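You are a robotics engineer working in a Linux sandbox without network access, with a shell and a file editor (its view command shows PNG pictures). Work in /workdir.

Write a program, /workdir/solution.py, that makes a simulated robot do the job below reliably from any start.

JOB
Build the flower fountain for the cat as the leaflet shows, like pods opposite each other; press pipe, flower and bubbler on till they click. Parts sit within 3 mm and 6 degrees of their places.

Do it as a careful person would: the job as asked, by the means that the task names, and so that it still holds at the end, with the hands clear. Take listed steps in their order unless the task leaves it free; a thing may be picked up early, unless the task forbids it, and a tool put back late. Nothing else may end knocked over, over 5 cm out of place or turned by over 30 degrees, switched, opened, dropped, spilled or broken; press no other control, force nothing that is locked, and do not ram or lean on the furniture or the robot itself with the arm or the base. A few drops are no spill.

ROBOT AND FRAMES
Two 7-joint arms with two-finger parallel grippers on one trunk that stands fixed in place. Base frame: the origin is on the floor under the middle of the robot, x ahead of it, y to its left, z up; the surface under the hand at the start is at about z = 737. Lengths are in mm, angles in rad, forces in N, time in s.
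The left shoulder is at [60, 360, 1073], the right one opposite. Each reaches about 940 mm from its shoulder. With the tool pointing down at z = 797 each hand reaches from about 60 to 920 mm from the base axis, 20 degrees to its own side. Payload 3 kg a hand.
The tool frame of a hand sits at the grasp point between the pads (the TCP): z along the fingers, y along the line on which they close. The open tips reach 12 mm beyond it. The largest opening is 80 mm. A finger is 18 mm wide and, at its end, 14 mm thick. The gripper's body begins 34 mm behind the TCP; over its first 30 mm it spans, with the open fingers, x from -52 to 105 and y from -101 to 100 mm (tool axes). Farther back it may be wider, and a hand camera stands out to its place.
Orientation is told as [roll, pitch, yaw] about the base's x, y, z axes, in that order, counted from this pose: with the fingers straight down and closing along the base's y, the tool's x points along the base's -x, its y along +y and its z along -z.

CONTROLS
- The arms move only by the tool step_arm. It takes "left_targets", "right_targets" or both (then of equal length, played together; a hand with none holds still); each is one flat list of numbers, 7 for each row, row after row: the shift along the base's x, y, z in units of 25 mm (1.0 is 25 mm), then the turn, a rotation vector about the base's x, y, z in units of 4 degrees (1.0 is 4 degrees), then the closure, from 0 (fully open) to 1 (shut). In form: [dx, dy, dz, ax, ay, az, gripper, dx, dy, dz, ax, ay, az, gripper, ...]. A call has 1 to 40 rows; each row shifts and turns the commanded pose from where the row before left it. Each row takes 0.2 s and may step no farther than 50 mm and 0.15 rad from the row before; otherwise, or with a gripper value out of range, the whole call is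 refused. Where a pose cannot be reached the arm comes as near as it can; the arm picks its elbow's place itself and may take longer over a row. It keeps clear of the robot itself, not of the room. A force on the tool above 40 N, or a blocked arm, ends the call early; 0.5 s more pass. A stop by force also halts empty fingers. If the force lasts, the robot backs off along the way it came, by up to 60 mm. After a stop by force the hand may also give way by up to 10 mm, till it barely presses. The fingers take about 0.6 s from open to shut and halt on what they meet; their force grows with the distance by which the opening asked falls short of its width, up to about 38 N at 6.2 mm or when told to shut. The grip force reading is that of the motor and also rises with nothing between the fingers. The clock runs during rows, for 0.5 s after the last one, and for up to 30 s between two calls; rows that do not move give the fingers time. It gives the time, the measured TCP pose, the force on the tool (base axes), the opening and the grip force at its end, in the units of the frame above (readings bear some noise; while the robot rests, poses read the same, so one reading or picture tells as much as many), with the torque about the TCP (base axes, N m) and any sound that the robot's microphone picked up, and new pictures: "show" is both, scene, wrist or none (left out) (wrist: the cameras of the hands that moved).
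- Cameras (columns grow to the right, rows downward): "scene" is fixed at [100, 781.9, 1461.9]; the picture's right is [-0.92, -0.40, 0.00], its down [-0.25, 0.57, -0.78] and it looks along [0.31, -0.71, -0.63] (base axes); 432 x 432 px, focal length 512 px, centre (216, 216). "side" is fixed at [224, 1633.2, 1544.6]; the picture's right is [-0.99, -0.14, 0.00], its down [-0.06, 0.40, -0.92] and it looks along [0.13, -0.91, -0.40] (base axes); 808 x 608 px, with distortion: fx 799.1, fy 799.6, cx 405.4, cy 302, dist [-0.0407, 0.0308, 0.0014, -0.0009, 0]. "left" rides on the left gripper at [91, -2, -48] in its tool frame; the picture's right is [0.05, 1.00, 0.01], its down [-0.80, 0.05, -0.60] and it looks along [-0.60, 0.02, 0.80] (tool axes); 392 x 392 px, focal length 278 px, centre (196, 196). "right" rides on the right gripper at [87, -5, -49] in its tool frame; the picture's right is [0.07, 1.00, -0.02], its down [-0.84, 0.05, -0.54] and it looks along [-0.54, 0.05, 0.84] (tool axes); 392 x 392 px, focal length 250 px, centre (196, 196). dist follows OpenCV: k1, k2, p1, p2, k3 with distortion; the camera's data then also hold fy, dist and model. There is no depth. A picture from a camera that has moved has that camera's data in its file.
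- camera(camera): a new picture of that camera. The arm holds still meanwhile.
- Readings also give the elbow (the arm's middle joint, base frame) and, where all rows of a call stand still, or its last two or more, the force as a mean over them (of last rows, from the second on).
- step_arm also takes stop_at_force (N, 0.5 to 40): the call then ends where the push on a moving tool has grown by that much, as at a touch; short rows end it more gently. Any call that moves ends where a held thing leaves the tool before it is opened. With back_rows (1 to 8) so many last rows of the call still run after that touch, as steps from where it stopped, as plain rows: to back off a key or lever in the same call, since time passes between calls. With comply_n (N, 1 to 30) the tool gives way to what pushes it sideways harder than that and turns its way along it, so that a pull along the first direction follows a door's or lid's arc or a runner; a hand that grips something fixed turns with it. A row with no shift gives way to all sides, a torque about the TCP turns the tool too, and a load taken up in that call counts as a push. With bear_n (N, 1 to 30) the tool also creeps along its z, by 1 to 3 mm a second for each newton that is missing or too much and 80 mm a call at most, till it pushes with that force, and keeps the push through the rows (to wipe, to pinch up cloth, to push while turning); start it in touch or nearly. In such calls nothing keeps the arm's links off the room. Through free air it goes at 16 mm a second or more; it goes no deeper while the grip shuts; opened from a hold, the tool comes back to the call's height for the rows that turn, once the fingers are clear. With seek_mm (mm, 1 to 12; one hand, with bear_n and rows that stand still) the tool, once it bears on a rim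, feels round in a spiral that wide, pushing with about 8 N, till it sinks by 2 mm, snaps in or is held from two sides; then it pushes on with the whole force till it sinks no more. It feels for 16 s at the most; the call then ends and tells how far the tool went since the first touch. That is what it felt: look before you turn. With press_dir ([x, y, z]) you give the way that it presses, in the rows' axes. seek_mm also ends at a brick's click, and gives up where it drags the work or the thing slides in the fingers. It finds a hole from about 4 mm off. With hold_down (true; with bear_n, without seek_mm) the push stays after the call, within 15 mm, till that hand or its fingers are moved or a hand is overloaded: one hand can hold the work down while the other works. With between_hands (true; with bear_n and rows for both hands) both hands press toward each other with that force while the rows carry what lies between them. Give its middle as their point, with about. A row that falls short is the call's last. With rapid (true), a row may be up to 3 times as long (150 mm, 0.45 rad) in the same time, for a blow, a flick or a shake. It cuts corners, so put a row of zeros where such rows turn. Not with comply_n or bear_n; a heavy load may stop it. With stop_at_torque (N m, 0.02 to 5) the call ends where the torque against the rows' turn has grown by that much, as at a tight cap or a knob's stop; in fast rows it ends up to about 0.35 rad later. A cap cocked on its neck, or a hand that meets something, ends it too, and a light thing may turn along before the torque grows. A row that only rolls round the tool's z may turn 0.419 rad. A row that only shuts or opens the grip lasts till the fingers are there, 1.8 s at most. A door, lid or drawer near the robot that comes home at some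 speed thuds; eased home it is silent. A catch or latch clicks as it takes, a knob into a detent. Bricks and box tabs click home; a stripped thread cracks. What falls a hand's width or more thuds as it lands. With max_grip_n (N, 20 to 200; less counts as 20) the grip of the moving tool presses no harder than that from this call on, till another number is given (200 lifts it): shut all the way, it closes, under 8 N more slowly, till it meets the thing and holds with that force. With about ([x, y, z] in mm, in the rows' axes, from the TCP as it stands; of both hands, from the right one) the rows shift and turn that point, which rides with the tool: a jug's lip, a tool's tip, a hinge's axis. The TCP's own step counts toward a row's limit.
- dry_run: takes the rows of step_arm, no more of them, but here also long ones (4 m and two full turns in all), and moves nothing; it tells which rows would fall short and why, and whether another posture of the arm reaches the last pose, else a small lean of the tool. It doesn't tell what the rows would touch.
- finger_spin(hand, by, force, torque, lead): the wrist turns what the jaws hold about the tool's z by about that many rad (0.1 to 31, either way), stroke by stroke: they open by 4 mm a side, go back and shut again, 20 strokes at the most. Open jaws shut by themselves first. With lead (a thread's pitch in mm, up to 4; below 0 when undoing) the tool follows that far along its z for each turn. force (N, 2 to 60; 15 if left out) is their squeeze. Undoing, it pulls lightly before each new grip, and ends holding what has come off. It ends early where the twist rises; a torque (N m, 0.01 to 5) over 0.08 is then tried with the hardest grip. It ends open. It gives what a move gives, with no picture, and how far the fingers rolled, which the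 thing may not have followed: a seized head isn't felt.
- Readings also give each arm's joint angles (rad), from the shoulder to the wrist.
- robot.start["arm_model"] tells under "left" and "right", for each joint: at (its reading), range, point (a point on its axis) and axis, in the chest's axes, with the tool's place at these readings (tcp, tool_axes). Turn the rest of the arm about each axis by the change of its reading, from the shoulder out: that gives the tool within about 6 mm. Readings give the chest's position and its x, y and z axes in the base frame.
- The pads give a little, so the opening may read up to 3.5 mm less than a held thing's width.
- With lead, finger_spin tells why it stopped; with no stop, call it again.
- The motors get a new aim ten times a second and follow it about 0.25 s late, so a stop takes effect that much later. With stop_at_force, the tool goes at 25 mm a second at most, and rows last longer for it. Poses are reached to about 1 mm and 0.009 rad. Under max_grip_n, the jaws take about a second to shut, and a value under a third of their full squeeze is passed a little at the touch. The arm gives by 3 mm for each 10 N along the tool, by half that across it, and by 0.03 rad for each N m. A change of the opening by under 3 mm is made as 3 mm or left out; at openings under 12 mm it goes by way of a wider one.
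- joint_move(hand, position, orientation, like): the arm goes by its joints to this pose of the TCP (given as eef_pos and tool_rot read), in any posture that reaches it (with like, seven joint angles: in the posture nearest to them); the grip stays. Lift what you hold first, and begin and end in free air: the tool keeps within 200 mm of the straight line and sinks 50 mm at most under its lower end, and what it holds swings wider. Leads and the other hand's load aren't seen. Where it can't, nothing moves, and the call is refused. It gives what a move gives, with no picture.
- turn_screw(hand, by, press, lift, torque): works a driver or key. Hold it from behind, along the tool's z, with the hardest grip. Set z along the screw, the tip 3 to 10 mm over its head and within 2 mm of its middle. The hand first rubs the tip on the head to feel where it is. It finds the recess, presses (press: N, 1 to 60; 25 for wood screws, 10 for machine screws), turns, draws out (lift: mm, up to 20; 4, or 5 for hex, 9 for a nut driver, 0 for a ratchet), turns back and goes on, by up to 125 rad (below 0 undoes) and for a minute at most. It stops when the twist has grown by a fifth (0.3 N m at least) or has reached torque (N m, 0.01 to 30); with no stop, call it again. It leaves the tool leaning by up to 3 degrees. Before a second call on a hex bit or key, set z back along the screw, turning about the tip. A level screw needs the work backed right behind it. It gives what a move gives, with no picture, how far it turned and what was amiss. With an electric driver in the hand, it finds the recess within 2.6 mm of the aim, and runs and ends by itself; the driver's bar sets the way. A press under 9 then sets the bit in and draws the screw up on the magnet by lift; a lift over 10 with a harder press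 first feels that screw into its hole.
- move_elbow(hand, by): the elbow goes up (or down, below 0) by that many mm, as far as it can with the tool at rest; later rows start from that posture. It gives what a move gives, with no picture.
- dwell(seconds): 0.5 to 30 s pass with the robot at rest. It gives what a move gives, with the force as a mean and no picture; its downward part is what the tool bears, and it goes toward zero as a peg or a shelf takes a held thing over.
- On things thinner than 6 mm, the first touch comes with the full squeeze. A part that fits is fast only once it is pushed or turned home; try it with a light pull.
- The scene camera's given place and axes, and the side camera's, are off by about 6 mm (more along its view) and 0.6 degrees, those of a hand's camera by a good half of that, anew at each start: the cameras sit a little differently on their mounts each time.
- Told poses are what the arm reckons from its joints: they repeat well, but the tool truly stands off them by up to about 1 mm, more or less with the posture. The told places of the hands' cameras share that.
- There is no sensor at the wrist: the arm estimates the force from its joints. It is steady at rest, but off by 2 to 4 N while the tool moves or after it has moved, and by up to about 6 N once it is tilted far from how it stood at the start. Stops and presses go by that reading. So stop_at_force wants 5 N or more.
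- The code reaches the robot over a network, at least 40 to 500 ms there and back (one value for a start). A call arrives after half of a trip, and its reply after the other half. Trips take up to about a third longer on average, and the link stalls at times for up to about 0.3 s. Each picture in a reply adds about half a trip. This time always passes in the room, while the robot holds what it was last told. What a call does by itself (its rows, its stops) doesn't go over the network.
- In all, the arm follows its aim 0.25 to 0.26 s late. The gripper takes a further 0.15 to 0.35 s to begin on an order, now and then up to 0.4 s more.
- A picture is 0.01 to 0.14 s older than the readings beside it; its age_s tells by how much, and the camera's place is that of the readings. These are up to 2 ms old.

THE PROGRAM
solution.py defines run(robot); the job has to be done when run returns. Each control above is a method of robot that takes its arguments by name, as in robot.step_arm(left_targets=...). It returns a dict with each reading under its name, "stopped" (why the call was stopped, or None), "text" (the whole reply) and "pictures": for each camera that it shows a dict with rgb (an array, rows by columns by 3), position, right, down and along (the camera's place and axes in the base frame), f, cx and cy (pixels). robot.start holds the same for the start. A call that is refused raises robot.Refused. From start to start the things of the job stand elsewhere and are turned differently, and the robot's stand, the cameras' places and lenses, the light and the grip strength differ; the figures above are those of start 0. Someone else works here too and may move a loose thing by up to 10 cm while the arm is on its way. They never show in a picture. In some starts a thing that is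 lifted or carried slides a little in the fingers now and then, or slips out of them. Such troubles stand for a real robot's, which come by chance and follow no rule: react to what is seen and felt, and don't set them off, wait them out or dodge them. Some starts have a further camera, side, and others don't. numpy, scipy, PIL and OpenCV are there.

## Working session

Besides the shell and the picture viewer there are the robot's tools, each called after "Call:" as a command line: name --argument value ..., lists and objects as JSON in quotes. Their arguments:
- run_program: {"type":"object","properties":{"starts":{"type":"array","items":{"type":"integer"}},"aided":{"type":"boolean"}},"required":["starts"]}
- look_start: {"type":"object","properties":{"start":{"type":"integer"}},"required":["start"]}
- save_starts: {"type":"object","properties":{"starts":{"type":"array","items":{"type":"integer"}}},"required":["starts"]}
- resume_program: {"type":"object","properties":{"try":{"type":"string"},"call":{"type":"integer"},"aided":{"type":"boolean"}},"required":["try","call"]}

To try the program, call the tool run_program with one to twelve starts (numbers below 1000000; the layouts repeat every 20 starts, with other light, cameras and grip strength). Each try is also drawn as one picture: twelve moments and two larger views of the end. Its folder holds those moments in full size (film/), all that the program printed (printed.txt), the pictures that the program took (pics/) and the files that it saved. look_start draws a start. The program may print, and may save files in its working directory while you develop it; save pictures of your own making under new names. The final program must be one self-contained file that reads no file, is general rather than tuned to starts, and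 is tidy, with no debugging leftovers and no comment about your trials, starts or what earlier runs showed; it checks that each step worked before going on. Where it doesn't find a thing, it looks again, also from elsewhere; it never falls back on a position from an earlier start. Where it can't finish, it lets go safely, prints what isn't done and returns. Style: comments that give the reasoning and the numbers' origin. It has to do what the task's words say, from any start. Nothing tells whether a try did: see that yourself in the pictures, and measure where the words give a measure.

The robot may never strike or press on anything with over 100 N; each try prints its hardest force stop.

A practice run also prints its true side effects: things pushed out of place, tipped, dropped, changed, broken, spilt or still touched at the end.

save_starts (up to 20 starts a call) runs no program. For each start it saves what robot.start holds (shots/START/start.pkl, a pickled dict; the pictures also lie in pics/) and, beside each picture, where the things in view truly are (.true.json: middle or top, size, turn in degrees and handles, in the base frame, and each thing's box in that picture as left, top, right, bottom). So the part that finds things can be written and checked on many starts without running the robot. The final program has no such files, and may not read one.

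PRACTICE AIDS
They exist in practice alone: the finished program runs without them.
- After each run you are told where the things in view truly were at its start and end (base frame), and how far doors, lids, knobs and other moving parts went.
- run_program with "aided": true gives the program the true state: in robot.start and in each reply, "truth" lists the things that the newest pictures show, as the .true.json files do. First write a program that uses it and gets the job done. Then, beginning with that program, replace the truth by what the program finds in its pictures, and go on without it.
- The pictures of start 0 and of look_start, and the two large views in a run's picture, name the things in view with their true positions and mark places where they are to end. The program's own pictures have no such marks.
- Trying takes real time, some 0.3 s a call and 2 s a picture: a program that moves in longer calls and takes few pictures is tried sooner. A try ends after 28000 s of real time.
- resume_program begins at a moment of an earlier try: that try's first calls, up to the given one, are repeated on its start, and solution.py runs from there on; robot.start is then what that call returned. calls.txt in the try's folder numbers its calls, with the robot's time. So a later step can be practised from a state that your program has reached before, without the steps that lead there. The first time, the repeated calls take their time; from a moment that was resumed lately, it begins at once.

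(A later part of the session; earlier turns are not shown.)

```bash
cd /workdir && sed -n 400,700p src/20_vision.py; cat src/30_arm.py
```

```text
        def strike_off(point, radius):
            cell = np.round((point[:2] - [self.XS[0], self.YS[0]]) / self.CELL)
            cv2.circle(free, (int(cell[0]), int(cell[1])), round(radius / self.CELL), 0, -1)

        for other in known:
            strike_off(other.middle, other.kind.radius + 4)
        for _ in range(count):
            _, peak, _, (column, row) = cv2.minMaxLoc(merit, free)
            if peak < 0.05:
                return
            place = np.array([self.XS[column], self.YS[row], 0])
            strike_off(place, max(1.3 * kind.radius, 20))
            yield thing.shifted(place), peak

    def leaflet(self, basin):
        """The leaflet's stand: a white strip with wood before it and, unlike a wall, at both ends."""
        likeness = self.likeness(Thing(LEAFLET, frame()), [UP * self.table])[::2, ::2]
        y, x = np.mgrid[-50:51, -50:51] * 2 * self.CELL
        xs, ys = np.meshgrid(self.XS[::2] - basin.foot[0], self.YS[::2] - basin.foot[1])
        behind_basin = np.uint8((xs > 0) & (np.hypot(xs, ys) < 420))
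        trials = []
        for yaw in np.arange(-55, 56, 2.5) * DEG:       # it faces the robot, to be read
            ahead, aside = x * math.cos(yaw) + y * math.sin(yaw), y * math.cos(yaw) - x * math.sin(yaw)
            strip, before, left, right = (
                self.mean(likeness, (abs(ahead - a) < 12) & (abs(aside - b) < half))
                for a, b, half in ((14, 0, 208), (-14, 0, 208), (10, 230, 18), (10, -230, 18)))
            _, peak, _, (column, row) = cv2.minMaxLoc(strip - before - 0.4 * (left + right), behind_basin)
            trials.append((peak, frame((self.XS[2 * column], self.YS[2 * row], self.table), yaw)))
        pose = max(trials, key=lambda trial: trial[0])[1]
        shifts = block(np.arange(-8, 9, 2), np.arange(-40, 41, 2), (0,)) @ pose[:3, :3].T
        poses = [Thing(LEAFLET, pose @ frame(yaw=a * DEG)) for a in np.arange(-2, 2.1, 0.5)]
        return fitted(self.views, scanned(self.views, poses, shifts), (9, 9, 0, 0, 0, 0.1))


def calibrate(arm, views, bowls):
    """Finds how the arm's camera truly sits, from pictures of the bowls, above all of the first, taken
    with the hand turned and leant in many ways. Returns the table's height, which comes out with it."""
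    doubt = np.array([3, 3, 5, 0.4 * DEG, 0.4 * DEG, 0.4 * DEG])        # as the robot's data say
    sightings = [(view, index, located([view], bowl, 12, doubt_z=8))
                 for index, bowl in enumerate(bowls) for view in best_views(views, bowl, (), len(views))]

    def placed(trial):
        arm.mount_error = nudge(trial[:6] * doubt)
        return [Thing(bowl.kind, bowl.pose @ frame((x, y, trial[6]), turn * DEG))
                for bowl, (x, y, turn) in zip(bowls, trial[7:].reshape(-1, 3))]

    def misses(trial):
        things = placed(trial)
        return np.hstack([2 * trial[:6], 0.1 * trial[6:]]
                         + [match.misses(things[index].pose) for index, match in matches])

    best = np.zeros(7 + 3 * len(bowls))
    for reach in (12, 4, 2.5, 1.5):
        matches = [(index, Match(view, seen, (), min(reach, 2.5), reach)) for view, index, seen in sightings
                   if reach < 12 or support([view], seen) > CRISP]
        best = least_squares(misses, best, ftol=1e-5).x
        sightings = [(view, index, placed(best)[index]) for view, index, _ in sightings]
    agreed = [support([view], seen) > CRISP for view, index, seen in sightings if index == 0]
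    if sum(agreed) < max(4, 0.7 * len(agreed)):
        arm.mount_error = np.eye(4)
        raise Setback(f"the {arm.name} camera's pictures don't agree with each other")
    return bowls[0].foot[2] + best[6]


# ------------------------------------------------------- room for the hand
# A stance is (x, y, z, yaw, pitch) of the TCP. The fingers always close along a
# level line; a positive pitch lifts the camera's side of the hand.

FINGERS_DOWN = np.diag([-1.0, 1.0, -1.0, 1.0])
FULL_OPENING = 80.0
CAMERA = np.array([89.0, 0.0, -51.0])       # about where a hand's camera is, in tool axes


def tool_pose(stance):
    return frame(stance[:3], stance[3], stance[4]) @ FINGERS_DOWN


def raised(stance, by):
    return np.add(stance, [0, 0, by, 0, 0])


def at_height(stance, z):
    return raised(stance, z - stance[2])


def stance_for(hold, pose):
    """The stance that gives a part this pose, when it has the pose `hold` in tool axes."""
    axes = pose @ np.linalg.inv(hold) @ FINGERS_DOWN
    return np.array([*axes[:3, 3], math.atan2(-axes[0, 1], axes[1, 1]), math.atan2(-axes[2, 0], axes[2, 2])])


def stance_to_see(point, yaw, pitch, distance, inward):
    """Puts the camera that far from the point, which it sees at that angle from the tool's axis."""
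    sight = CAMERA + distance * np.array([-math.sin(inward), 0, math.cos(inward)])
    return np.array([*(point - moved(tool_pose([0, 0, 0, yaw, pitch]), sight)), yaw, pitch])


def box_skin(xs, ys, zs, spacing):
    """Points all over the surface of a box."""
    axes = [np.linspace(a, b, math.ceil(abs(b - a) / spacing) + 1) for a, b in (xs, ys, zs)]
    points = block(*axes)
    return points[((points == points.min(0)) | (points == points.max(0))).any(1)]


# The hand in tool axes, from the robot's data and a picture of it.
HAND_SKIN = np.vstack([
    box_skin((-18, 18), (-102, 102), (-42, -34), 4),        # palm
    box_skin((-23, 23), (-104, 104), (-100, -42), 7),
    box_skin((-53, -23), (-19, 19), (-86, -43), 6),         # box on its back
    box_skin((70, 118), (-22, 22), (-86, -36), 6),          # camera, with the bracket's play
    box_skin((29, 70), (-8, 8), (-100, -72), 6),            # camera stalk
    box_skin((-48, 48), (-92, 92), (-165, -100), 14),       # flange and its grip
    box_skin((-70, 70), (-70, 70), (-290, -165), 20)])      # wrist


def finger_boxes(opening):
    """Each finger: its tip, and its shank, which stands farther out."""
    half = opening / 2
    return [box for side in (-1, 1) for box in (
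        ((-9, 9), (side * half, side * (half + 14.5)), (-8, 12)),
        ((-10, 10), (side * (half + 5), side * (half + 21)), (-20, -8)),
        ((-11, 11), (side * (half + 10), side * (half + 27)), (-34, -20)))]


@functools.cache
def hand_skin(*openings):
    fingers = [box_skin(*box, 4) for opening in openings for box in finger_boxes(opening)]
    return np.vstack([HAND_SKIN] + fingers)


def part_skin(kind):
    """Points on a part's outline and underside, close enough that the pipe can't slip between."""
    return np.vstack([kind.corners * [s, s, 1]
                      for s in np.linspace(0, 1, math.ceil(kind.radius / 10) + 1)])


class Relief:
    """Height map of the table and of what stands on it.

    All things count as solid down to the table, so where the hand is clear, the
    way straight up from there is clear too.
    """
    CELL = 1.5
    ORIGIN = np.array([0.0, -1000.0])
    SHAPE = (1334, 900)         # y, x: more than both arms reach

    def __init__(self, things, table):
        self.grown = {}
        self.heights = np.full(self.SHAPE, table, np.float32)
        solids = [piece for thing in things for piece in self.pieces(thing)]
        for solid in sorted(solids, key=lambda s: s[:, 2].max()):
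            cells = np.round((solid[:, :2] - self.ORIGIN) / self.CELL).astype(np.int32)
            cv2.fillConvexPoly(self.heights, cv2.convexHull(cells), float(solid[:, 2].max()))

    @staticmethod
    def pieces(thing):
        if thing.kind is not LEAFLET:
            return thing.solids
        # The slope as stairs, set 8 mm outward for the doubt about its place.
        return [moved(thing.pose, block((z * 186 / 265 - 12, 205), (-220, 220), (z,)))
                for z in range(5, 275, 5)]

    def depths(self, points, margin):
        """How far each point is under the highest thing within that margin of it."""
        if margin not in self.grown:
            size = 2 * round(margin / self.CELL) + 1
            disc = cv2.getStructuringElement(cv2.MORPH_ELLIPSE, (size, size))
            self.grown[margin] = cv2.dilate(self.heights, disc)
        cells = np.round((points[:, :2] - self.ORIGIN) / self.CELL).astype(int)
        columns, rows = np.clip(cells, 0, np.array(self.SHAPE[::-1]) - 1).T
        return self.grown[margin][rows, columns] - points[:, 2]

    def lift_needed(self, points, margin):
        """How far the points must rise to keep that margin all round; negative if they do."""
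        return float(self.depths(points, margin).max())

    def crowding(self, points):
        """A cost for standing there: 0 with room all round, infinite where it would touch."""
        for margin, over, cost in ((9, 3, 0.0), (6, 2.5, 0.5), (3, 2, 2.0), (1.5, 1, 5.0)):
            if self.lift_needed(points, margin) < -over:
                return cost
        return math.inf


# -------------------------------------------------------------------- arms

class Link:
    """The robot, with its latest readings."""

    def __init__(self, robot):
        self.robot = robot
        self.readings = robot.start
        self.clicks = 0

    def call(self, control, **arguments):
        try:
            reply = getattr(self.robot, control)(**arguments)
        except self.robot.Refused as refusal:
            raise Setback(f"{control} was refused: {refusal}") from refusal
        if "left_eef_pos" in reply:
            self.readings = reply
        self.clicks += len(re.findall(r"^heard:.*(?:snap|click)", reply["text"], re.MULTILINE))
        return reply


class Arm:
    ROW_MM, ROW_RAD, MOST_ROWS = 25.0, 4 * DEG, 40      # step_arm's units and limit
    # Link lengths, from the points of arm_model: shoulder to elbow, elbow to
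    # wrist, and the wrist's offsets along and across the tool's axis.
    UPPER, FORE, WRIST_BACK, WRIST_ASIDE = 326.6, 392.8, 207.0, 88.0
    FORE_KINK = 0.212           # the forearm's roll axis dips this far under its line

    def __init__(self, link, name):
        self.link, self.name = link, name
        self.side = 1 if name == "left" else -1
        start = link.robot.start
        model = start["arm_model"][name]
        self.shoulder = np.add(start["chest position"], model["point"][0])
        self.twist_range = sorted(self.side * limit for limit in model["range"][6])
        self.opening = FULL_OPENING     # as last told
        self.mount_error = np.eye(4)    # of its camera, found by calibration
        self.held = None                # a Thing, with its pose in tool axes
        self.held_width = 0.0

    def reading(self, name):
        return self.link.readings[f"{self.name}_{name}"]

    @property
    def pose(self):
        pose = frame(self.reading("eef_pos"))
        pose[:3, :3] = Rotation.from_euler("xyz", self.reading("tool_rot")).as_matrix()
        return pose @ FINGERS_DOWN

    @property
    def stance(self):
        _, pitch, yaw = self.reading("tool_rot")
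        return np.array([*self.reading("eef_pos"), yaw, pitch])

    @property
    def width(self):
        return self.reading("width")

    @property
    def load(self):
        """The held part, in the base frame."""
        return Thing(self.held.kind, self.pose @ self.held.pose)

    def skin(self):
        """Points on the hand and on what it holds, in tool axes."""
        if self.held is None:
            return hand_skin(round(max(self.width, self.opening)))
        return np.vstack([hand_skin(round(self.width)), moved(self.held.pose, part_skin(self.held.kind))])

    def bearing(self, point):
        return math.atan2(point[1] - self.shoulder[1], point[0] - self.shoulder[0])

    def distance(self, point):
        return math.dist(point[:2], self.shoulder[:2])

    def polar(self, stance):
        """Bearing and distance from the shoulder, height, twist within the wrist's range, pitch."""
        bearing, middle = self.bearing(stance), np.mean(self.twist_range)
        return np.array([bearing, self.distance(stance), stance[2],
                         middle + wrapped(stance[3] - bearing - middle), stance[4]])

    def at_radius(self, stance, radius):
        return np.array([*(self.shoulder + radius * heading(self.bearing(stance)))[:2], *stance[2:]])

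    def path(self, start, end, step_mm, step_rad):
        """Stances from start to end on an arc round the shoulder, which stays in reach."""
        a, b = self.polar(start), self.polar(end)
        change = b - a
        length = np.linalg.norm(change[:3] * [max(a[1], b[1]), 1, 1])
        angle = math.hypot(change[0] + change[3], change[4])
        count = max(1, math.ceil(length / step_mm), math.ceil(angle / step_rad))
        return [np.array([*(self.shoulder + radius * heading(bearing))[:2], z, bearing + twist, pitch])
                for bearing, radius, z, twist, pitch in np.linspace(a, b, count + 1)[1:]]

    def strain(self, stance):
        """A cost for nearness to the joints' limits with the elbow up; infinite out of reach."""
        pose = tool_pose(stance)
        fingers, outward = pose[:3, 2], heading(self.bearing(stance))
        across = unit(outward - fingers * (outward @ fingers))
        offset = across
        for _ in range(3):      # the wrist's offset follows the forearm, and the forearm the wrist
            wrist = pose[:3, 3] - self.WRIST_BACK * fingers - self.WRIST_ASIDE * offset - self.shoulder
            span = np.linalg.norm(wrist)
            cosine = (self.FORE ** 2 + span ** 2 - self.UPPER ** 2) / (2 * self.FORE * span)
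            slope = math.asin(wrist[2] / span) - math.acos(np.clip(cosine, -1, 1)) - self.FORE_KINK
            forearm = math.cos(slope) * unit(wrist * [1, 1, 0]) + math.sin(slope) * UP
            bend = forearm @ across
            offset = unit(forearm - fingers * (forearm @ fingers) + across * max(0, 0.5 - bend))
        turn = self.polar(stance)[3] - np.mean(self.twist_range)
        twist = turn + math.asin(np.clip(np.cross(across, offset) @ fingers, -1, 1))
        spare = [(self.UPPER + self.FORE - 6 - span) / 45,      # stretched
                 (span - 222) / 40,                             # folded: the elbow stops at 213 mm
                 (bend + 0.35) / 0.6,                           # wrist straight, then bent backward
                 (np.ptp(self.twist_range) / 2 - 0.08 - abs(twist)) / 0.4,
                 (3.05 - abs(turn)) / 0.15,                     # where polar() changes sides
                 (math.dist(stance[:2], self.shoulder[:2] * [1, -1]) - 240) / 220]      # the other arm
        if min(spare) < 0:
            return math.inf
        return 3 * sum(max(0.0, 1 - s) ** 2 for s in spare)

    def rows(self, stances):
        rows, last = [], self.pose
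        for pose in map(tool_pose, stances):
            turn = Rotation.from_matrix(pose[:3, :3] @ last[:3, :3].T).as_rotvec()
            rows.append([*(pose[:3, 3] - last[:3, 3]) / self.ROW_MM, *turn / self.ROW_RAD])
            last = pose
        return rows

    def targets(self, rows):
        closure = float(np.clip(1 - self.opening / FULL_OPENING, 0, 1))
        return {f"{self.name}_targets": [float(v) for row in rows for v in (*row, closure)]}

    def step(self, rows, **options):
        reply = self.link.call("step_arm", **self.targets(rows), **options)
        if self.held and ("left the tool" in str(reply["stopped"]) or self.width < self.held_width / 2):
            part, self.held = self.load, None
            raise Setback(f"the {part.kind.name} slipped out of the fingers", upset=part)
        return reply

    def stay(self, rows=2, **options):
        return self.step([[0] * 6] * rows, **options)

    def reaches(self, stops):
        """Whether the robot says that it can go through these stances from where it is."""
        stances = [self.stance]
        for stop in stops:
            stances += self.path(stances[-1], stop, 200, 0.7)
        reply = self.link.call("dry_run", **self.targets(self.rows(stances[1:])[:self.MOST_ROWS]))
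        return "fall short" not in reply["text"]

    def go(self, stops, step_mm=45.0):
        """Moves through free air, resting for a row at each stop so that no corner is cut."""
        stances = [self.stance]
        for stop in stops:
            stances += self.path(stances[-1], stop, step_mm, 0.14) + [stop]
        stances = stances[1:-1]
        for first in range(0, len(stances), self.MOST_ROWS):
            leg = stances[first:first + self.MOST_ROWS]
            reply = self.step(self.rows(leg))
            if reply["stopped"] or math.dist(self.stance[:3], leg[-1][:3]) > 6:
                raise Setback(f"the {self.name} arm fell short: {reply['stopped'] or 'out of reach'}")

    def lift_elbow(self):
        """Left to itself the elbow drifts aside and down, till the forearm meets things."""
        wrist = moved(self.pose, -self.WRIST_BACK * UP)
        aside = (self.reading("elbow") - self.shoulder) @ heading(self.bearing(wrist) + TURN / 4)
        if abs(aside) > 60:
            self.link.call("move_elbow", hand=self.name, by=300)

    def unwind(self):
        """With the upper arm upright, its first and third joints wind up against each other."""
        turn, lean, roll, elbow, _, bend, twist = self.reading("joint angles")
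        if abs(roll) > 0.8:
            self.link.call("joint_move", hand=self.name,
                           position=self.reading("eef_pos"), orientation=self.reading("tool_rot"),
                           like=[turn + roll, lean * math.cos(roll), 0, elbow, 0, bend, twist])

    def settle(self, stance, point=np.zeros(3)):
        """Nudges the hand till a point that rides with it is where the stance puts it."""
        goal = moved(tool_pose(stance), point)
        for _ in range(4):
            miss = goal - moved(self.pose, point)
            if np.linalg.norm(miss[:2]) < 0.35:     # about the least step that the joints take
                return
            self.step([[*miss / self.ROW_MM, 0, 0, 0]])

    def feel(self, shift, force=7):         # the force reading errs by up to 4 N
        """Shifts the TCP slowly; tells whether it met that force on the way."""
        count = int(np.clip(math.ceil(np.linalg.norm(shift) / 3), 1, self.MOST_ROWS))
        row = [*shift / count / self.ROW_MM, 0, 0, 0]
        return bool(self.step([row] * count, stop_at_force=force)["stopped"])

    def feel_down(self, height):
        return self.feel(UP * (height - self.stance[2]))

    def press(self, force, **options):
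        self.stay(4, bear_n=force, press_dir=[0, 0, -1], **options)

    def shut(self, force):
        self.opening = 0.0
        if self.stay(2, max_grip_n=force)["stopped"]:       # a wedged part can push the hand away
            self.stay(2)

    def ease(self):
        """Ends a push, which else lasts and makes the arm spring down when it is freed."""
        if self.reading("contact_force")[2] > 6:
            self.press(2)

    def let_go(self, opening):
        self.ease()
        self.held, self.opening = None, opening
        self.stay(1)

    def view(self):
        return View(self.link.call("camera", camera=self.name)["pictures"][self.name], self)
```

```bash
cd /workdir && cat src/40_bench.py
```

```text
# --------------------------------------------------- what is on the table

class Bench:
    """What is known of the table and the things on it."""
    # The least mistakable colours first: what has been found is ruled out for the rest.
    SEARCH_ORDER = [FOAM, COLLAR, FLOWER, CHARCOAL, PUMP, BUBBLER, RESIN, PIPE]

    def __init__(self):
        self.table = 737.0      # nominal, till the cameras have measured it
        self.fountain = []      # the basin, then the parts that are built in
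        self.loose = []
        self.scenery = []       # the leaflet
        self.upset = {}         # kinds that may have fallen over or into a bowl, and where they last were
        self.mirages = []       # finds that a close look did not bear out
        self.extent = None      # hull of the things as first laid out: surely table

    def things(self, *but):
        return [thing for thing in self.fountain + self.loose + self.scenery if thing not in but]

    def relief(self, *but):
        return Relief(self.things(*but), self.table)

    def inset(self, point):
        """How far the point lies inside of what is surely table."""
        return cv2.pointPolygonTest(self.extent, tuple(point[:2]), True)

    def built(self, *kinds):
        return [thing for thing in self.fountain if thing.kind in kinds]

    @property
    def steps_left(self):
        return STEPS[max(0, len(self.fountain) - 1):]

    @property
    def guide(self):
        """The part that centres the next one, if that goes on the fountain's axis."""
        return self.built(BASIN, PIPE, FLOWER)[-1]

    def seat(self, turn=0.0):
        """The next part as it is to sit. The pods alternate round the carrier, so like faces like."""
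        kind, basin = self.steps_left[0], self.fountain[0]
        if kind is FOAM:
            place = moved(basin.pose, FOAM_BAY * heading(math.pi * len(self.built(FOAM))))
        elif kind in (CHARCOAL, RESIN):
            place = moved(self.built(CARRIER)[0].pose, CUPS[len(self.built(CHARCOAL, RESIN))])
        else:
            place = self.guide.foot
        return Thing(kind, frame((*place[:2], self.table + kind.seat), basin.yaw + turn))

    def seat_turns(self):
        """The turns at which the next part looks as in the leaflet; the basin has two fronts."""
        count = self.steps_left[0].symmetry or 24
        return turns(count * (1 + count % 2))

    def free_spots(self, kind):
        """Bare places on the table with room for such a part, the handiest for both arms first."""
        relief, footprint, ranked = self.relief(), part_skin(kind) * [1, 1, 0], []
        for spot in block(range(330, 961, 30), range(-600, 601, 30), (self.table,)):
            if self.inset(spot) > -kind.radius / 3 and relief.lift_needed(footprint + spot, 9) < 1:
                flaws = [relief.lift_needed(footprint + spot, margin) > 1 for margin in (15, 20, 25, 45)]
                # Someone may have moved the fountain by 100 mm since it was last seen.
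                flaws.append(math.dist(spot, self.fountain[0].foot) < BASIN.radius + 110 + kind.radius)
                flaws.append(3 * (self.inset(spot) < 15))
                ranked.append((math.dist(spot[:2], (480, 0)) + 150 * sum(flaws), spot))
        return [spot for _, spot in sorted(ranked, key=lambda entry: entry[0])]

    def note_upset(self, part):
        self.upset[part.kind] = [thing.middle for thing in [part] + self.loose if thing.kind is part.kind]

    def plausible(self, seen, instead_of=None):
        """Whether that is neither a known part again, nor an empty seat, which has its part's outline."""
        return (self.relief(instead_of).depths(seen.corners, 0).min() < -5
                and not any(other.kind is seen.kind and math.dist(other.middle, seen.middle) < 12
                            for other in self.things(instead_of)))

    def whole(self, thing):
        """All that moves with the thing."""
        return self.fountain if thing in self.fountain else [thing]

    def move(self, thing, seen):
        motion = seen.pose @ np.linalg.inv(thing.pose)
        for part in self.whole(thing):
            part.pose = motion @ part.pose

    def sight_fountain(self, view):
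        """Measures the fountain in a close picture: it stands loose and creeps as parts go in."""
        bowl, guide = self.built(*BOWLS)[-1], self.guide
        self.move(bowl, sighted(view, bowl, self.things(bowl)))
        if guide is not bowl:
            seen = fitted([view], guide, (2, 2, 0, 0, 0, 0), self.things(guide))
            if math.dist(seen.foot[:2], bowl.foot[:2]) < 2.5:       # the fits leave no more play
                guide.pose = seen.pose

    def find_bowl(self, chart, kind, heights):
        """The bowl, with its foot at one of these heights over the table; None if it is not seen."""
        built = self.built(kind)
        shapes = [Thing(kind, frame(UP * (self.table + z), built[0].yaw if built else 0)) for z in heights]
        best, best_support = None, SHOWN
        for proposal in built + [found for shape in shapes for found, _ in chart.proposals(shape, (), 6)]:
            others = [part.shifted(proposal.foot - bowl.foot) for bowl in built
                      for part in self.fountain if part.kind not in BOWLS]
            for view in best_views(chart.views, proposal, count=2):
                seen = located([view], proposal, 20, others, doubt_z=10)
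                if kind in self.upset and not built:        # it may lie askew on a small part
                    seen = fitted([view], seen, (5, 5, 5, 0.2, 0.2, 0.2), reaches=(9, 6, 4, 2.5, 1.5))
                if support([view], seen, others) > best_support:
                    best, best_support = seen, support([view], seen, others)
                if best_support > 0.85:     # no other bowl's edges fit that well
                    return best
        if kind in self.upset and not built:
            lost_over = np.append(self.upset[kind][0][:2], self.table)
            views = best_views(chart.views, resting(kind, lost_over), count=2)
            seen = self.leaning_bowl(views, kind)
            if support(views, seen, self.fountain) > best_support:
                return seen
        return best

    def leaning_bowl(self, views, kind):
        """The bowl, taken to have fallen with its underside on the fountain's rim."""
        top, rough, guesses = self.built(*BOWLS)[-1], [view.halved() for view in views], []
        for way, tilt in itertools.product(turns(30), np.radians(range(10, 61, 7))):
            slope = frame(top.foot + UP * top.kind.height + top.kind.radius * heading(way), way, tilt)
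            slides = block(np.arange(-60, 86, 3), (-6, -3, 0, 3, 6), (0,)) @ slope[:3, :3].T
            guesses.append(scanned(rough, [Thing(kind, slope)], slides))
        guesses.sort(key=lambda guess: -support(rough, guess))
        free = (5, 5, 5, 0.2, 0.2, 0.2)
        seen = likeliest(rough, [fitted(rough, guess, free) for guess in guesses[:8]], (), 0)
        poses = [Thing(kind, seen.pose @ frame(yaw=a)) for a in np.arange(0, TURN / kind.symmetry, 0.03)]
        return fitted(views, scanned(views, poses, np.zeros((1, 3))), free, self.fountain)

    def find_bowls(self, views):
        """Finds the large things: the fountain, by its top bowl, the loose bowls and the leaflet."""
        chart = Chart(views, self.table)
        top = (self.built(*BOWLS) or [Thing(BASIN, frame())])[-1]
        seen = self.find_bowl(chart, top.kind, [top.kind.seat])
        if seen is None:
            raise Setback(f"the {top.kind.name} is not to be seen")
        self.fountain = self.fountain or [top]
        seen = seen.shifted(UP * (self.table + top.kind.seat - seen.foot[2]))
        self.move(top, located(best_views(views, seen), seen, 8))
        # A part that fell may have landed in its seat.
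        bowls = [self.find_bowl(chart, kind, [0, kind.seat] if kind in self.upset else [0])
                 for kind in self.steps_left if kind in BOWLS]
        self.loose = [bowl for bowl in bowls if bowl]
        self.scenery = [Chart(views, self.table, self.fountain + self.loose).leaflet(self.fountain[0])]

    def proposals(self, chart, kind):
        """Likely poses of a small part, each with how well its colour stands out there."""
        known = [thing for thing in self.loose if thing.kind not in BOWLS]
        if kind not in self.upset:
            floor = self.table + PIPE_PLATE * (kind is PIPE)
            yield from chart.proposals(resting(kind, UP * floor), known, 7)
            return
        floors = [(chart, self.table)]
        for bowl in self.built(*BOWLS)[-1:] + [thing for thing in self.loose if thing.kind in BOWLS]:
            above = [part for part in self.fountain
                     if part.kind not in BOWLS and part.middle[2] > bowl.foot[2]]
            floors.append((Chart(best_views(chart.views, bowl), self.table, above, bowl), bowl.foot[2] + 10))
        if kind is self.steps_left[0]:
            yield from floors[1][0].proposals(resting(kind, UP * (self.table + kind.seat)), known, 1)
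        for chart, floor in floors:
            shapes = [resting(kind, UP * floor, tilt) for tilt in (0, min(kind.lies))]
            if kind is PIPE:        # so long that its direction matters even for its colour
                shapes += [shapes[1].turned(angle / 2) for angle in turns(8)[1:]]
            found = [proposal for shape in shapes
                     for proposal in chart.proposals(shape, known, 5, self.upset[kind])]
            yield from sorted(found, key=lambda proposal: -proposal[1])[:10]

    def find_small_part(self, chart, kind, large):
        """One more part of that kind, where its edges and its colour together are clearest; or None."""
        finds = []
        for proposal, peak in self.proposals(chart, kind):
            nearest = best_views(chart.views, proposal, large, 2)
            if nearest:
                seen = located(nearest, proposal, 8, large, 6 * (kind is PIPE or kind in self.upset))
                refuted = sum(mirage.kind is kind and math.dist(mirage.middle, seen.middle) < 20
                              for mirage in self.mirages)
                merit = support(nearest, seen, large) + peak - 0.3 * refuted
                # What may have fallen gets a close look anyway, so a weaker sign will do.
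                if merit > (0.55 if kind in self.upset else 0.8) and self.plausible(seen):
                    finds.append((merit, seen))
        return max(finds, key=lambda find: find[0])[1] if finds else None

    def find_small_parts(self, views):
        """Finds the small parts that are still to be built in, once the large things are known."""
        self.loose = [thing for thing in self.loose if thing.kind in BOWLS]
        large = self.things()
        chart = Chart(views, self.table, large)
        wanted = [kind for kind in self.steps_left if kind not in BOWLS]
        for kind in sorted(wanted, key=lambda k: (k in self.upset, self.SEARCH_ORDER.index(k))):
            part = self.find_small_part(chart, kind, large)
            if part:
                self.loose.append(part)
        if self.extent is None:
            self.extent = cv2.convexHull(np.float32([thing.foot[:2] for thing in self.things()]))
```

```bash
cd /workdir && head -c 29000 src/50_job.py
```

```text
# ---------------------------------------------------------------- planning
# Options are ranked by a cost. Its scale: a joint at its limit costs 3, a gap of
# only 3 mm to another thing 2, and having to grip a part a second time about 10.

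WIDE, NARROW = 14, 7        # how much wider than a part the fingers open to take it, and to let go


@dataclass(eq=False)
class Plan:
    cost: float
    arm: Arm
    part: Thing
    hold: np.ndarray        # the part's pose in tool axes, as the fingers come round it
    opening: float
    turn: float = None      # of the part in its seat; None if it is only to be brought elsewhere
    pull: np.ndarray = None     # its shift, if it is to be slid over the table instead of lifted


def squared(kind, hold):
    """The hold once the pads have centred the part and turned it flat to them, and that turn."""
    sides = np.eye(3) if kind.keyed else np.array([[1, 1, 0], [0, 0, 1]])
    swing = np.cross(hold[:3, :3] @ unit(max(sides * hold[1, :3], key=np.linalg.norm)), [0, 1, 0])
    angle = math.asin(np.linalg.norm(swing))
    part = Thing(kind, nudge([0, 0, 0, *angle * unit(swing)]) @ hold)
    return part.shifted([0, -part.middle[1], 0]).pose, angle


def slope_of(part, yaw):
    """The pitch at which a hand with that yaw is in line with the part."""
    return math.atan2(part.pose[:3, 2] @ heading(yaw), part.pose[2, 2])


def tip_reach(lean):
    """From the TCP to the farthest corner of a fingertip, which ends 12 mm beyond it and is 18 mm wide."""
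    return 12 * math.cos(lean) + 9 * abs(math.sin(lean))


def grips(part, sides, higher=0.0):
    """Ways to take a part that leave its seat free for it, as (cost, stance, opening)."""
    kind = part.kind
    for side in turns(sides):
        across = part.pose[:3, :3] @ heading(side + TURN / 4)
        yaw = math.atan2(across[1], across[0]) - TURN / 4
        for lean in np.radians(kind.leans):
            point = 3 * math.sin(lean) * heading(side) + UP * (kind.tip_height + higher + tip_reach(lean))
            stance = np.array([*moved(part.pose, point), yaw, slope_of(part, yaw) + lean])
            yield 4 * abs(lean), stance, kind.grip_width + WIDE


def makeshift_grips(part):
    """Ways to take a part that will do to move it, also where it lies askew or in a tight place."""
    kind, floor = part.kind, part.corners[:, 2].min()
    if kind in BOWLS:       # by the hub's top, over the cups
        yield from grips(part, 24, 5)
        return
    yield from grips(part, kind.grip_sides)
    relief, handiest = Relief([part], floor), max(kind.height / 2, kind.tip_height)
    heights = [handiest] + [6, 32, 88] * (kind is PIPE)
    yaws = turns(24, part.yaw if part.level else math.atan2(part.pose[1, 2], part.pose[0, 2]))
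    pitches = np.radians((-20, 0, 20, 35, 48))
    lowest = floor + (7 if kind is FLOWER else 2.5)     # fingertips would ride up on petals that lie flat
    for height, yaw in itertools.product(heights, yaws):
        point, across = moved(part.pose, UP * height), heading(yaw + TURN / 4)
        opening = 2 * abs((part.corners - point) @ across).max() + NARROW
        by_its_ends = abs(part.pose[:3, 2] @ across) > 0.7
        for pitch, depth, aside in itertools.product(pitches, (14, 7, 2), (0, -8, 8)):
            x, y, _ = point + (aside + 3 * math.sin(pitch)) * heading(yaw)
            stance = np.array([x, y, max(point[2] - depth, lowest) + tip_reach(pitch), yaw, pitch])
            if opening > FULL_OPENING or relief.lift_needed(moved(tool_pose(stance), HAND_SKIN), 3) > -1:
                continue
            # Over the table the hand can pitch from -20 to 50 degrees; the rest of a tilt stays.
            upright = pitch - slope_of(part, yaw)
            stays = max(by_its_ends * TURN / 4, abs(wrapped(upright - 15 * DEG)) - 35 * DEG)
            unsure = (14 - depth + abs(aside)) / 2 + abs(height - handiest) / 8
            yield 10 * stays + 2 * abs(pitch) + unsure, stance, opening


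def plans(bench, arms, part, makeshift=False):
    """All ways to bring the part into its seat, or with makeshift only to pick it up."""
    kind, relief, known = part.kind, bench.relief(part), {}

    def cost(arm, stance, *openings):
        key = (arm.name, *openings, *np.round(tool_pose(stance) * [50, 50, 50, 1]).ravel())
        if key not in known:
            known[key] = max(arm.strain(at_height(stance, max(stance[2], bench.table + z)))
                             for z in (0, 60, 110, 190))        # on the way down to it too
            if known[key] < math.inf:
                known[key] += relief.crowding(moved(tool_pose(stance), hand_skin(*map(round, openings))))
        return known[key]

    seats = [] if makeshift else [(turn, bench.seat(turn).pose) for turn in bench.seat_turns()]
    found = []
    for grip_cost, pick, opening in makeshift_grips(part) if makeshift else grips(part, kind.grip_sides):
        hold = np.linalg.inv(tool_pose(pick)) @ part.pose
        held, askew = squared(kind, hold)
        if opening > FULL_OPENING or askew > (46 if makeshift else 10) * DEG:
            continue
        closed = min(opening - WIDE, np.ptp(moved(held, kind.corners)[:, 1]))
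        sweep = np.linspace(closed, opening, math.ceil((opening - closed) / 14.5) + 1)
        for arm in arms:
            twist = arm.polar(pick)[3]
            pick_cost = grip_cost + 10 * askew + cost(arm, pick, *sweep) + 0.05 * abs(twist)
            if makeshift:
                found.append(Plan(pick_cost, arm, part, hold, opening))
            for turn, pose in seats if pick_cost < math.inf else ():
                place = stance_for(held, pose)
                swing = abs(arm.polar(place)[3] - twist)
                place_cost = cost(arm, place, kind.grip_width + NARROW) + 0.1 * swing
                found.append(Plan(pick_cost + place_cost, arm, part, hold, opening, turn))
    return [plan for plan in found if plan.cost < math.inf]


def pulls(bench, arms, bowl):
    """Ways to draw a bowl, or by it the fountain, nearer, with the shut fingers behind its rim."""
    kind, whole, found = bowl.kind, bench.whole(bowl), []
    within, around = bench.relief(*[thing for thing in whole if thing.kind in BOWLS]), bench.relief(*whole)
    rim, underside = kind.solids[0][:, 2].max(), whole[0].foot + part_skin(kind) + 6 * UP
    least_inset = min(45, bench.inset(bowl.foot) - 15)      # keeps it off the table's edge
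    for arm, side, lean in itertools.product(arms, turns(36), np.radians((15, 25, 35, 45))):
        # That sets the fingers about 6 mm clear of the wall, and 7 mm deep behind it.
        point = bowl.foot + (kind.radius - 18) * heading(side) + UP * (rim - 7 + tip_reach(lean))
        stance = np.array([*point, side, lean])
        hand, hold = moved(tool_pose(stance), hand_skin(0)), np.linalg.inv(tool_pose(stance)) @ bowl.pose
        cost = arm.strain(stance) + 2 * lean + within.crowding(hand)
        for pull in np.outer(range(0, 101, 10), heading(side)):
            cost += around.crowding(np.vstack([hand, underside]) + pull) / 4
            if cost == math.inf or bench.inset(bowl.foot + pull) < least_inset:
                break
            gain = arm.distance(bowl.foot) - arm.distance(bowl.foot + pull)
            if gain > 25:
                found.append(Plan(cost - gain / 10, arm, bowl, hold, 0, pull=pull))
    return found


def ways_to_set_down(bench, arm):
    """Stances that put the held part on the table, the best first, each with how the part will then be.

    What can't be stood up in one go is laid at the smallest tilt at which it rests.
    """
    held, kind, relief = arm.held, arm.held.kind, bench.relief()
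    skin, axes = hand_skin(round(arm.width) + WIDE), (FINGERS_DOWN @ held.pose)[:3, :3]
    upright = -math.atan2(axes[0, 2], axes[2, 2])
    pitches = [upright]
    if kind not in BOWLS:
        pitches += [degrees * DEG for degrees in range(-30, 85, 6)]
        pitches += [wrapped(upright + side * lie * DEG) for lie in kind.lies for side in (-1, 1)]
    spots, ways = bench.free_spots(kind)[:50], []
    for pitch, yaw in itertools.product(pitches, turns(12)):
        tool = tool_pose([0, 0, 0, yaw, pitch])
        part, hand = Thing(kind, tool @ held.pose), moved(tool, skin)
        tilt, lowest = part.tilt / DEG, np.append(part.middle[:2], part.corners[:, 2].min())
        rests = max((lie for lie, least in kind.lies.items() if tilt > least), default=0)
        righting = (tilt - rests) * DEG * unit(np.cross(part.pose[:3, 2], UP))
        after = Thing(kind, nudge([0, 0, 0, *righting]) @ part.pose)
        # To get a part off its head takes so level a hand that it is let go a little over the table.
        hover = np.clip(lowest[2] - hand[:, 2].min() + 4, 0, kind.radius + 4) * (180 in kind.lies)
        points = np.vstack([hand, part.corners[::4] + 6 * UP])
        for rank, spot in enumerate(spots if abs(pitch) < 85 * DEG else []):
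            stance = np.array([*spot - lowest + hover * UP, yaw, pitch])
            cost = max(arm.strain(stance), arm.strain(raised(stance, 120)))
            if cost < math.inf:
                cost += relief.crowding(points + stance[:3]) + 0.1 * rank + 0.3 * hover
                cost += 10 * (rests > 0) + 0.15 * rests + 0.12 * abs(tilt - rests)
                ways.append((cost, stance, after.laid(spot)))
    return [way[1:] for way in sorted(ways, key=lambda way: way[0]) if way[0] < math.inf]


def route(bench, arm, end):
    """Stops that take the hand over all things to the end, within the arm's reach all the way."""
    start, relief, skin = arm.stance, bench.relief(), arm.skin()
    # Someone may have moved a thing unseen: a load stays above all low parts,
    # and an empty hand on a long way above the pipe too.
    if arm.held:
        floor = bench.table + 50 + start[2] - moved(arm.pose, skin)[:, 2].min()
    else:
        floor = bench.table + (130 if math.dist(start[:2], end[:2]) > 100 else 0)
    headroom = 24 if arm.held else 12       # a load can slide by a pad's length before it falls
    # Far out or close in the wrist can't twist freely; it does so at an easier distance.
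    for radii in ((), (560, 560), (620, 620), (480, 480), (400, 400), (700, 520), (520, 700)):
        corners = [start, *map(arm.at_radius, (start, end), radii), end]
        legs = [arm.path(a, b, 12, 0.12) for a, b in zip(corners, corners[1:])]
        way = [start] + sum(legs, [])
        needs = [s[2] + relief.lift_needed(moved(tool_pose(s), skin), 15) + headroom for s in way]
        # It climbs only where it must, so that what slips doesn't fall far.
        level = max(start[2], floor, needs[0])
        stops, strains = [at_height(start, level)], []
        for before, here, need in zip(way, way[1:], needs[1:]):
            if need > level + 2:
                stops += [at_height(before, level), at_height(before, max(needs))]
                level = max(needs)
            strains.append(arm.strain(at_height(here, level)))
            if any(here is leg[-1] for leg in legs):
                stops.append(at_height(here, level))
        # The arm may start at the edge of its range, but is not to come back to it.
        if math.inf not in itertools.dropwhile(math.isinf, strains) and arm.reaches(stops + [end]):
            return stops + [end]
    return None


# ----------------------------------------------------------------- the job

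class Builder:
    SURVEY_HEIGHT = 1060        # the fingertips clear the leaflet on any table
    # Two rounds of (x, y to the hand's own side, yaw to that side, pitch), each covering the table.
    SURVEYS = [[(480, 430, 0, 0.55), (480, 130, 0, 0.55), (600, 130, 0, 0.1), (600, 430, 0, 0.1)],
               [(420, 560, 0.3, 0.3), (380, 150, -0.4, 0.2), (630, 160, -0.4, 0.4), (680, 340, 0, 0),
                (640, 520, 0, 0.4)]]
    TRIES = 14                  # for one step

    def __init__(self, robot):
        self.link = Link(robot)
        self.arms = [Arm(self.link, name) for name in ("left", "right")]
        self.bench = Bench()
        self.calibrated = False
        self.surveys = 0
        self.tried = []         # plans for the present step

    # -- moving about

    def travel(self, arm, *ends):
        """Goes to the first of these stances that the arm can get to, and tells which that was."""
        for index, end in enumerate(ends):
            stops = route(self.bench, arm, end)
            if stops:
                arm.go(stops, 28 if arm.held else 45)
                if not arm.held:
                    arm.lift_elbow()
                return index
        raise Setback(f"the {arm.name} arm finds no way")

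    def withdraw(self, arm):
        """Straight up, till the hand could open wide without touching anything."""
        skin = moved(arm.pose, np.vstack([hand_skin(FULL_OPENING), arm.skin()]))
        rise = self.bench.relief().lift_needed(skin, 15) + 25
        if rise > 0:
            if arm.held:
                arm.ease()
            arm.go([raised(arm.stance, rise)], 15)

    def park(self, arm):
        """High at its own end of the table, out of the other arm's way, with the camera facing the work."""
        x, y, _ = arm.shoulder + 450 * heading(0.6 * arm.side)
        stance = np.array([x, y, self.bench.table + 270, -1.0 * arm.side, 0])
        if math.dist(stance[:3], arm.stance[:3]) > 10:
            self.travel(arm, stance)
            arm.unwind()

    def make_room_for(self, arm):
        self.park(self.arms[arm is self.arms[0]])

    def clear_stance(self, stance, relief, floor):
        """The stance, raised till the open hand has room and the TCP is that far over the table."""
        rise = relief.lift_needed(moved(tool_pose(stance), hand_skin(FULL_OPENING)), 15) + 15
        return raised(stance, max(0, rise, self.bench.table + floor - stance[2]))

    # -- looking

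    def look(self, arm, point, distance, like, sight=UP):
        """A picture of the point from about that direction, with the hand turned about like that.

        From above, an error in height does not shift what is measured; and in a like
        posture the arm's own errors are the same as at the work, and cancel.
        """
        relief, options = self.bench.relief(), []
        # The last of these is for what lies out of reach: looking outward from farther back.
        slants = {(like[4], 1), (0, 1), (0.3, 1), (0.55, 1), (-0.2, 1.7)}
        for twist, (pitch, farther), aside in itertools.product(turns(12), slants, (0, 0.2)):
            inward = np.clip(pitch, 0.38, 0.62) + aside     # the picture's middle is at 0.6
            stance = stance_to_see(point, like[3] + twist, pitch, farther * distance, inward)
            clear = self.clear_stance(stance, relief, 70)
            askew = np.linalg.norm(unit(moved(tool_pose(clear), CAMERA) - point) - unit(sight))
            options.append((0.7 * abs(wrapped(twist)) + abs(pitch - like[4]) + 2 * askew + 4 * askew ** 2
                            + 0.4 * arm.strain(clear) + (clear[2] - stance[2]) / 30 + 5 * farther, clear))
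        options.sort(key=lambda option: option[0])
        arm.opening = FULL_OPENING
        self.travel(arm, *[stance for cost, stance in options[:8] if cost < math.inf])
        return arm.view()

    def tour(self, arm, stances):
        """Pictures from those of the stances that the arm can get to."""
        for stance in stances:
            stops = route(self.bench, arm, stance)
            if stops:
                arm.go(stops)
                arm.lift_elbow()
                yield arm.view()

    def survey(self):
        """Pictures of the whole table, from other places than the last time."""
        places = self.SURVEYS[self.surveys % len(self.SURVEYS)]
        self.surveys += 1
        rounds = {arm: [np.array([x, arm.side * y, self.SURVEY_HEIGHT, arm.side * yaw, pitch])
                        for x, y, yaw, pitch in places] for arm in self.arms}
        for arm in self.arms:
            self.withdraw(arm)
            if not self.bench.scenery:
                arm.go([at_height(arm.stance, self.SURVEY_HEIGHT)])
            arm.opening = FULL_OPENING
            self.travel(arm, rounds[arm][0])
        return [view for arm in self.arms for view in self.tour(arm, rounds[arm])]

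    def calibration_stances(self, arm, point):
        """Twists tell the camera's place across the tool from the bowl's, and leans its place along it."""
        relief, stances = self.bench.relief(), []
        for twist, pitch, distance in ((-1.5, 0, 180), (-1.5, 0.5, 210), (0, -0.2, 240), (0, 0.5, 210),
                                       (1.5, 0.5, 210), (1.5, 0, 180), (3, 0, 180), (3, 0.6, 210)):
            stance = stance_to_see(point, arm.bearing(point) - arm.side * twist, pitch, distance, 0.5)
            stances.append(self.clear_stance(stance, relief, 130))
        return [stance for stance in stances if arm.strain(stance) < 2]

    def calibrate(self, survey):
        """Calibrates both hand cameras, each on the bowl that its arm gets round best."""
        bench, tables = self.bench, []
        bowls = bench.fountain + bench.loose
        for bowl in bowls:
            bowl.pose[2, 3] = bench.table
        for arm in self.arms:
            self.make_room_for(arm)
            # A bowl at the end of the arm's reach is still in view when the camera aims short of it.
            aims = [(bowl, bowl.middle - short * heading(arm.bearing(bowl.foot)))
                    for short in (0, 35, 70) for bowl in bowls]
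            bowl, point = max(aims, key=lambda aim: len(self.calibration_stances(arm, aim[1])))
            views = [view for view in survey if view.arm is arm]
            views += self.tour(arm, self.calibration_stances(arm, point))
            tables.append(calibrate(arm, views, sorted(bowls, key=lambda other: other is not bowl)))
        bench.table, self.calibrated = float(np.mean(tables)), True

    def take_stock(self):
        """Finds all things anew; if some are missing, with more pictures from elsewhere."""
        bench, views = self.bench, []
        for _ in self.SURVEYS:
            views += self.survey()
            if not self.calibrated:
                bench.find_bowls(views)
                self.calibrate(views)
            bench.find_bowls(views)
            bench.find_small_parts(views)
            if len(bench.loose) == len(bench.steps_left):
                break
        for _ in range(4):
            if all([self.examine(part) for part in bench.loose[:] if part.kind in bench.upset]):
                return
            bench.find_small_parts(views)
        raise Setback("what looked like a part is something else")

    def look_round(self, arm, part):
        """Three close pictures of a part: aslant, from above, and aslant from the other side."""
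        bearing, distance = arm.bearing(part.middle), max(180, 2.4 * part.kind.radius)
        side = math.copysign(1.5, arm.polar(arm.stance)[3])
        return [self.look(arm, part.middle, distance, [0, 0, 0, bearing + twist, 0],
                          UP - 0.4 * abs(twist) * heading(bearing + twist)) for twist in (side, 0, -side)]

    def examine(self, part):
        """Finds how a part lies that may have fallen; tells whether it is that part at all."""
        bench, others = self.bench, self.bench.things(part)
        arm = min(self.arms, key=lambda a: abs(a.distance(part.foot) - 500))
        self.make_room_for(arm)
        views = self.look_round(arm, part)
        seen = tumbled(views, part, others)
        if support(views, seen, others) < SHOWN or not bench.plausible(seen, part):
            bench.loose.remove(part)
            bench.mirages.append(part)
            return False
        part.pose = seen.pose
        return True

    def check_hold(self, arm, view):
        """Sees whether the held part has slid in the fingers; a change must fit clearly better to count."""
        kind, others = arm.held.kind, self.bench.things()
        shape = kind
        if kind is FOAM:        # squashed by the grip
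            shape = replace(kind, solids=[kind.corners * [1, (arm.width + 1) / kind.grip_width, 1]], marks=[])
        best = Thing(shape, arm.pose @ arm.held.pose)
        axes = frame(arm.stance[:3], arm.stance[3])
        slid = scanned([view], [best], np.outer(np.arange(-10, 2, 0.5), UP), others)
        turning = 0.1 if kind.symmetry else 0
        # Unmoved but for the camera's error; slid down and turned; moved in every way that the pads allow.
        fits = [fitted([view], start, spread, others, axes, reaches)
                for start, spread, reaches in ((best, (0.1, 0.1, 0.1, 0, 0, 0), (2,)),
                                               (slid, (0.1, 0.1, 5, 0, 0, turning), (6, 4, 2.5, 1.5)),
                                               (slid, (3, 0.1, 5, 0, 0.1, turning), (9, 6, 4, 2.5, 1.5)))]
        seen = likeliest([view], fits, others, 0.15)
        if seen is not fits[0]:
            arm.held = Thing(kind, np.linalg.inv(arm.pose) @ seen.pose)

    # -- handling

    def reach_for(self, plan):
        """Brings the open fingers round the part. Returns False if it lies too far off the plan for that."""
        arm, part, kind = plan.arm, plan.part, plan.part.kind
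        others, planned = self.bench.things(part), stance_for(plan.hold, part.pose)
        above = self.look(arm, part.middle, max(140, 2.3 * kind.radius, 1.8 * kind.height), planned)
        self.bench.move(part, sighted(above, part, others))
        stance = stance_for(plan.hold, part.pose)
        if math.dist(stance[:3], planned[:3]) > 4 or abs(wrapped(stance[3] - planned[3])) > 6 * DEG:
            return False

        # A last picture from just over it adds the height, and shows if someone has moved it.
        arm.opening = plan.opening
        self.travel(arm, at_height(stance, part.corners[:, 2].max() + 26))
        near = arm.view()
        seen = fitted([above, near], part, (2, 2, 2, 0, 0, 0.05 * (kind.symmetry > 0)), others,
                      reaches=(8, 4, 2.5, 1.5))
        if support([near], seen, others) < FAINT:
            raise Setback(f"the {kind.name} is not where it was")
        self.bench.move(part, seen)
        stance = stance_for(plan.hold, part.pose)
        arm.settle(at_height(stance, arm.stance[2]))
        if arm.feel_down(stance[2]) and arm.stance[2] > stance[2] + 3:
            raise Setback(f"the fingers met something on their way to the {kind.name}")
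        return True

    def pick_up(self, plan):
        """Shuts the fingers, checks by their opening that they have the part, and lifts it."""
        arm, part, kind = plan.arm, plan.part, plan.part.kind
        arm.shut(20 if kind is FOAM else 200)       # the least limit, and none
        # The pads give by up to 3.5 mm and foam by 10; a makeshift grip turns the part to a flat side.
        least = 6 if plan.turn is None else kind.grip_width - (12 if kind is FOAM else 5)
        most = plan.opening - NARROW + 2 if plan.turn is None else kind.grip_width + 2
        if not least < arm.width < most:
            arm.let_go(plan.opening)
            raise Setback(f"the grip missed the {kind.name}", upset=part)
        hold = plan.hold.copy()
        hold[:3, 3] = moved(np.linalg.inv(arm.pose), part.foot)
        arm.held, arm.held_width = Thing(kind, squared(kind, hold)[0]), arm.width
        self.bench.loose.remove(part)
        arm.go([raised(arm.stance, 25)], 10)

    def draw_nearer(self, plan):
        """Slides a bowl by its rim, as far as it goes freely, and looks where that has left things."""
        arm, bowl = plan.arm, plan.part
        arm.feel(plan.pull, 14)             # slanting fingers press the rim down, which adds friction
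        arm.feel(-6 * unit(plan.pull))      # or they would catch on the rim as they rise
        self.bench.move(bowl, bowl.shifted((moved(arm.pose, plan.hold[:3, 3]) - bowl.foot) * [1, 1, 0]))
        self.take_stock()

    def set_down(self, arm):
        """Puts the held part on the table, if possible where it can be taken straight to its seat."""
        bench, kind = self.bench, arm.held.kind
        self.withdraw(arm)
        ways = ways_to_set_down(bench, arm)

        def onward_cost(way):
            return min((plan.cost for plan in plans(bench, self.arms, way[1])), default=math.inf)

        if kind is bench.steps_left[0]:
            ways = sorted(ways[:300:min(13, len(ways) // 20 + 1)], key=onward_cost)[:2] + ways
        stance, part = ways[self.travel(arm, *[raised(stance, 50) for stance, _ in ways[:10]])]
        room = moved(tool_pose(stance), HAND_SKIN)[:, 2].min() - bench.table
        # If the touch comes early at a second place too, the part has rather swung in the fingers.
        leeway = 25 if any(thing.kind is kind for thing in bench.scenery) else 12
        if arm.feel_down(stance[2] - min(20, room - 1)) and arm.stance[2] > stance[2] + leeway:
            bench.scenery.append(arm.load)      # stands for whatever is in the way
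            raise Setback(f"the table is not free for the {kind.name}", upset=part)
        arm.let_go(arm.width + WIDE + 8 * (kind is FOAM))
        bench.loose.append(part)
        self.withdraw(arm)
        if kind in bench.upset and not self.examine(part):
            raise Setback(f"the {kind.name} has rolled off", upset=bench.mirages.pop())

    def line_up(self, arm, seat):
        """Brings the held part over its seat, to 7 mm above where it first meets its guide."""
        bench, kind = self.bench, seat.kind
        # Above all that is built, the camera has a free view of the part and of the fountain.
        top = max(thing.corners[:, 2].max() for thing in bench.fountain)
        self.travel(arm, raised(stance_for(arm.held.pose, seat.pose), top + 16 - seat.foot[2]))
        view, bowl = arm.view(), bench.built(*BOWLS)[-1]
        self.check_hold(arm, view)
        if kind not in BOWLS:       # those fill the picture
            others = bench.things(bowl) + [arm.load]
            if support([view], fitted([view], bowl, (2, 2, 2, 0, 0, 0.02), others), others) < SHOWN:
                raise Setback("the fountain is not where it was")
        home = stance_for(arm.held.pose, seat.pose)
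        arm.go([at_height(home, arm.stance[2])], 10)
        if arm.feel_down(home[2] + kind.entry - kind.seat + 7):
            raise Setback(f"the {kind.name} met something above its seat")
        arm.settle(at_height(home, arm.stance[2]), arm.held.foot)

    def insert(self, arm, seat):
        """Feels the held part into its seat, presses it home if it clicks, and lets go."""
        self.line_up(arm, seat)
        kind, home = seat.kind, stance_for(arm.held.pose, seat.pose)

        def gap():
            return arm.load.foot[2] - seat.foot[2]

        # Chamfers let a part sink up to 5 mm before it catches; a smaller gap is a slide in the
        # fingers that went unseen, or the 1.5 mm of a click. Seeking then would drag the fountain.
        clicks, caught = self.link.clicks, np.clip(kind.entry - kind.seat - 5, 2.5 + 1.5 * kind.clicks, 8)
        for _ in range(3):          # what goes over the pipe may catch on its top and on its shoulder
            arm.feel_down(home[2] - 8)
            before = gap()
            for options in ({}, {"seek_mm": 3}):
                if gap() > max(caught, before - 2) and self.link.clicks == clicks:
                    arm.press(12, **options)
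            if not caught < gap() < before - 2:
                break
            arm.ease()
        if gap() > 9:
            raise Setback(f"the {kind.name} does not go in")
        for force in (20, 30, 30):  # push fits take up to about 25 N
            if kind.clicks and self.link.clicks == clicks:
                arm.press(force)
        if kind.clicks and self.link.clicks == clicks:
            raise Setback(f"the {kind.name} does not click")
        arm.let_go(kind.grip_width + NARROW)
        self.bench.fountain.append(seat)
        self.withdraw(arm)

    def confirm(self, arm):
        """Looks whether the last part still sits in its seat now that it is let go."""
        bench, part = self.bench, self.bench.fountain[-1]
        try:
            views, others = self.look_round(arm, part), bench.things(part)
            bench.sight_fountain(views[1])
            seated = fitted(views, part, (1, 1, 0.5, 0, 0, 0.05 * (part.kind.symmetry > 0)), others)
            seen = likeliest(views, [seated, located(views, part, 4, others, doubt_z=8)], others, 0.07)
            if support(views, seen, others) < SHOWN or math.dist(seen.foot, part.foot) > 3:
                raise Setback(f"the {part.kind.name} does not sit right")
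        except Setback as setback:
            bench.loose.append(bench.fountain.pop())
            setback.upset = part
            raise

    # -- the steps

    def options(self, parts):
        """Lists of plans, from the straight way into the seat to ever more roundabout ones."""
        bench, first, top = self.bench, parts[0], self.bench.built(*BOWLS)[-1]

        def dis
```

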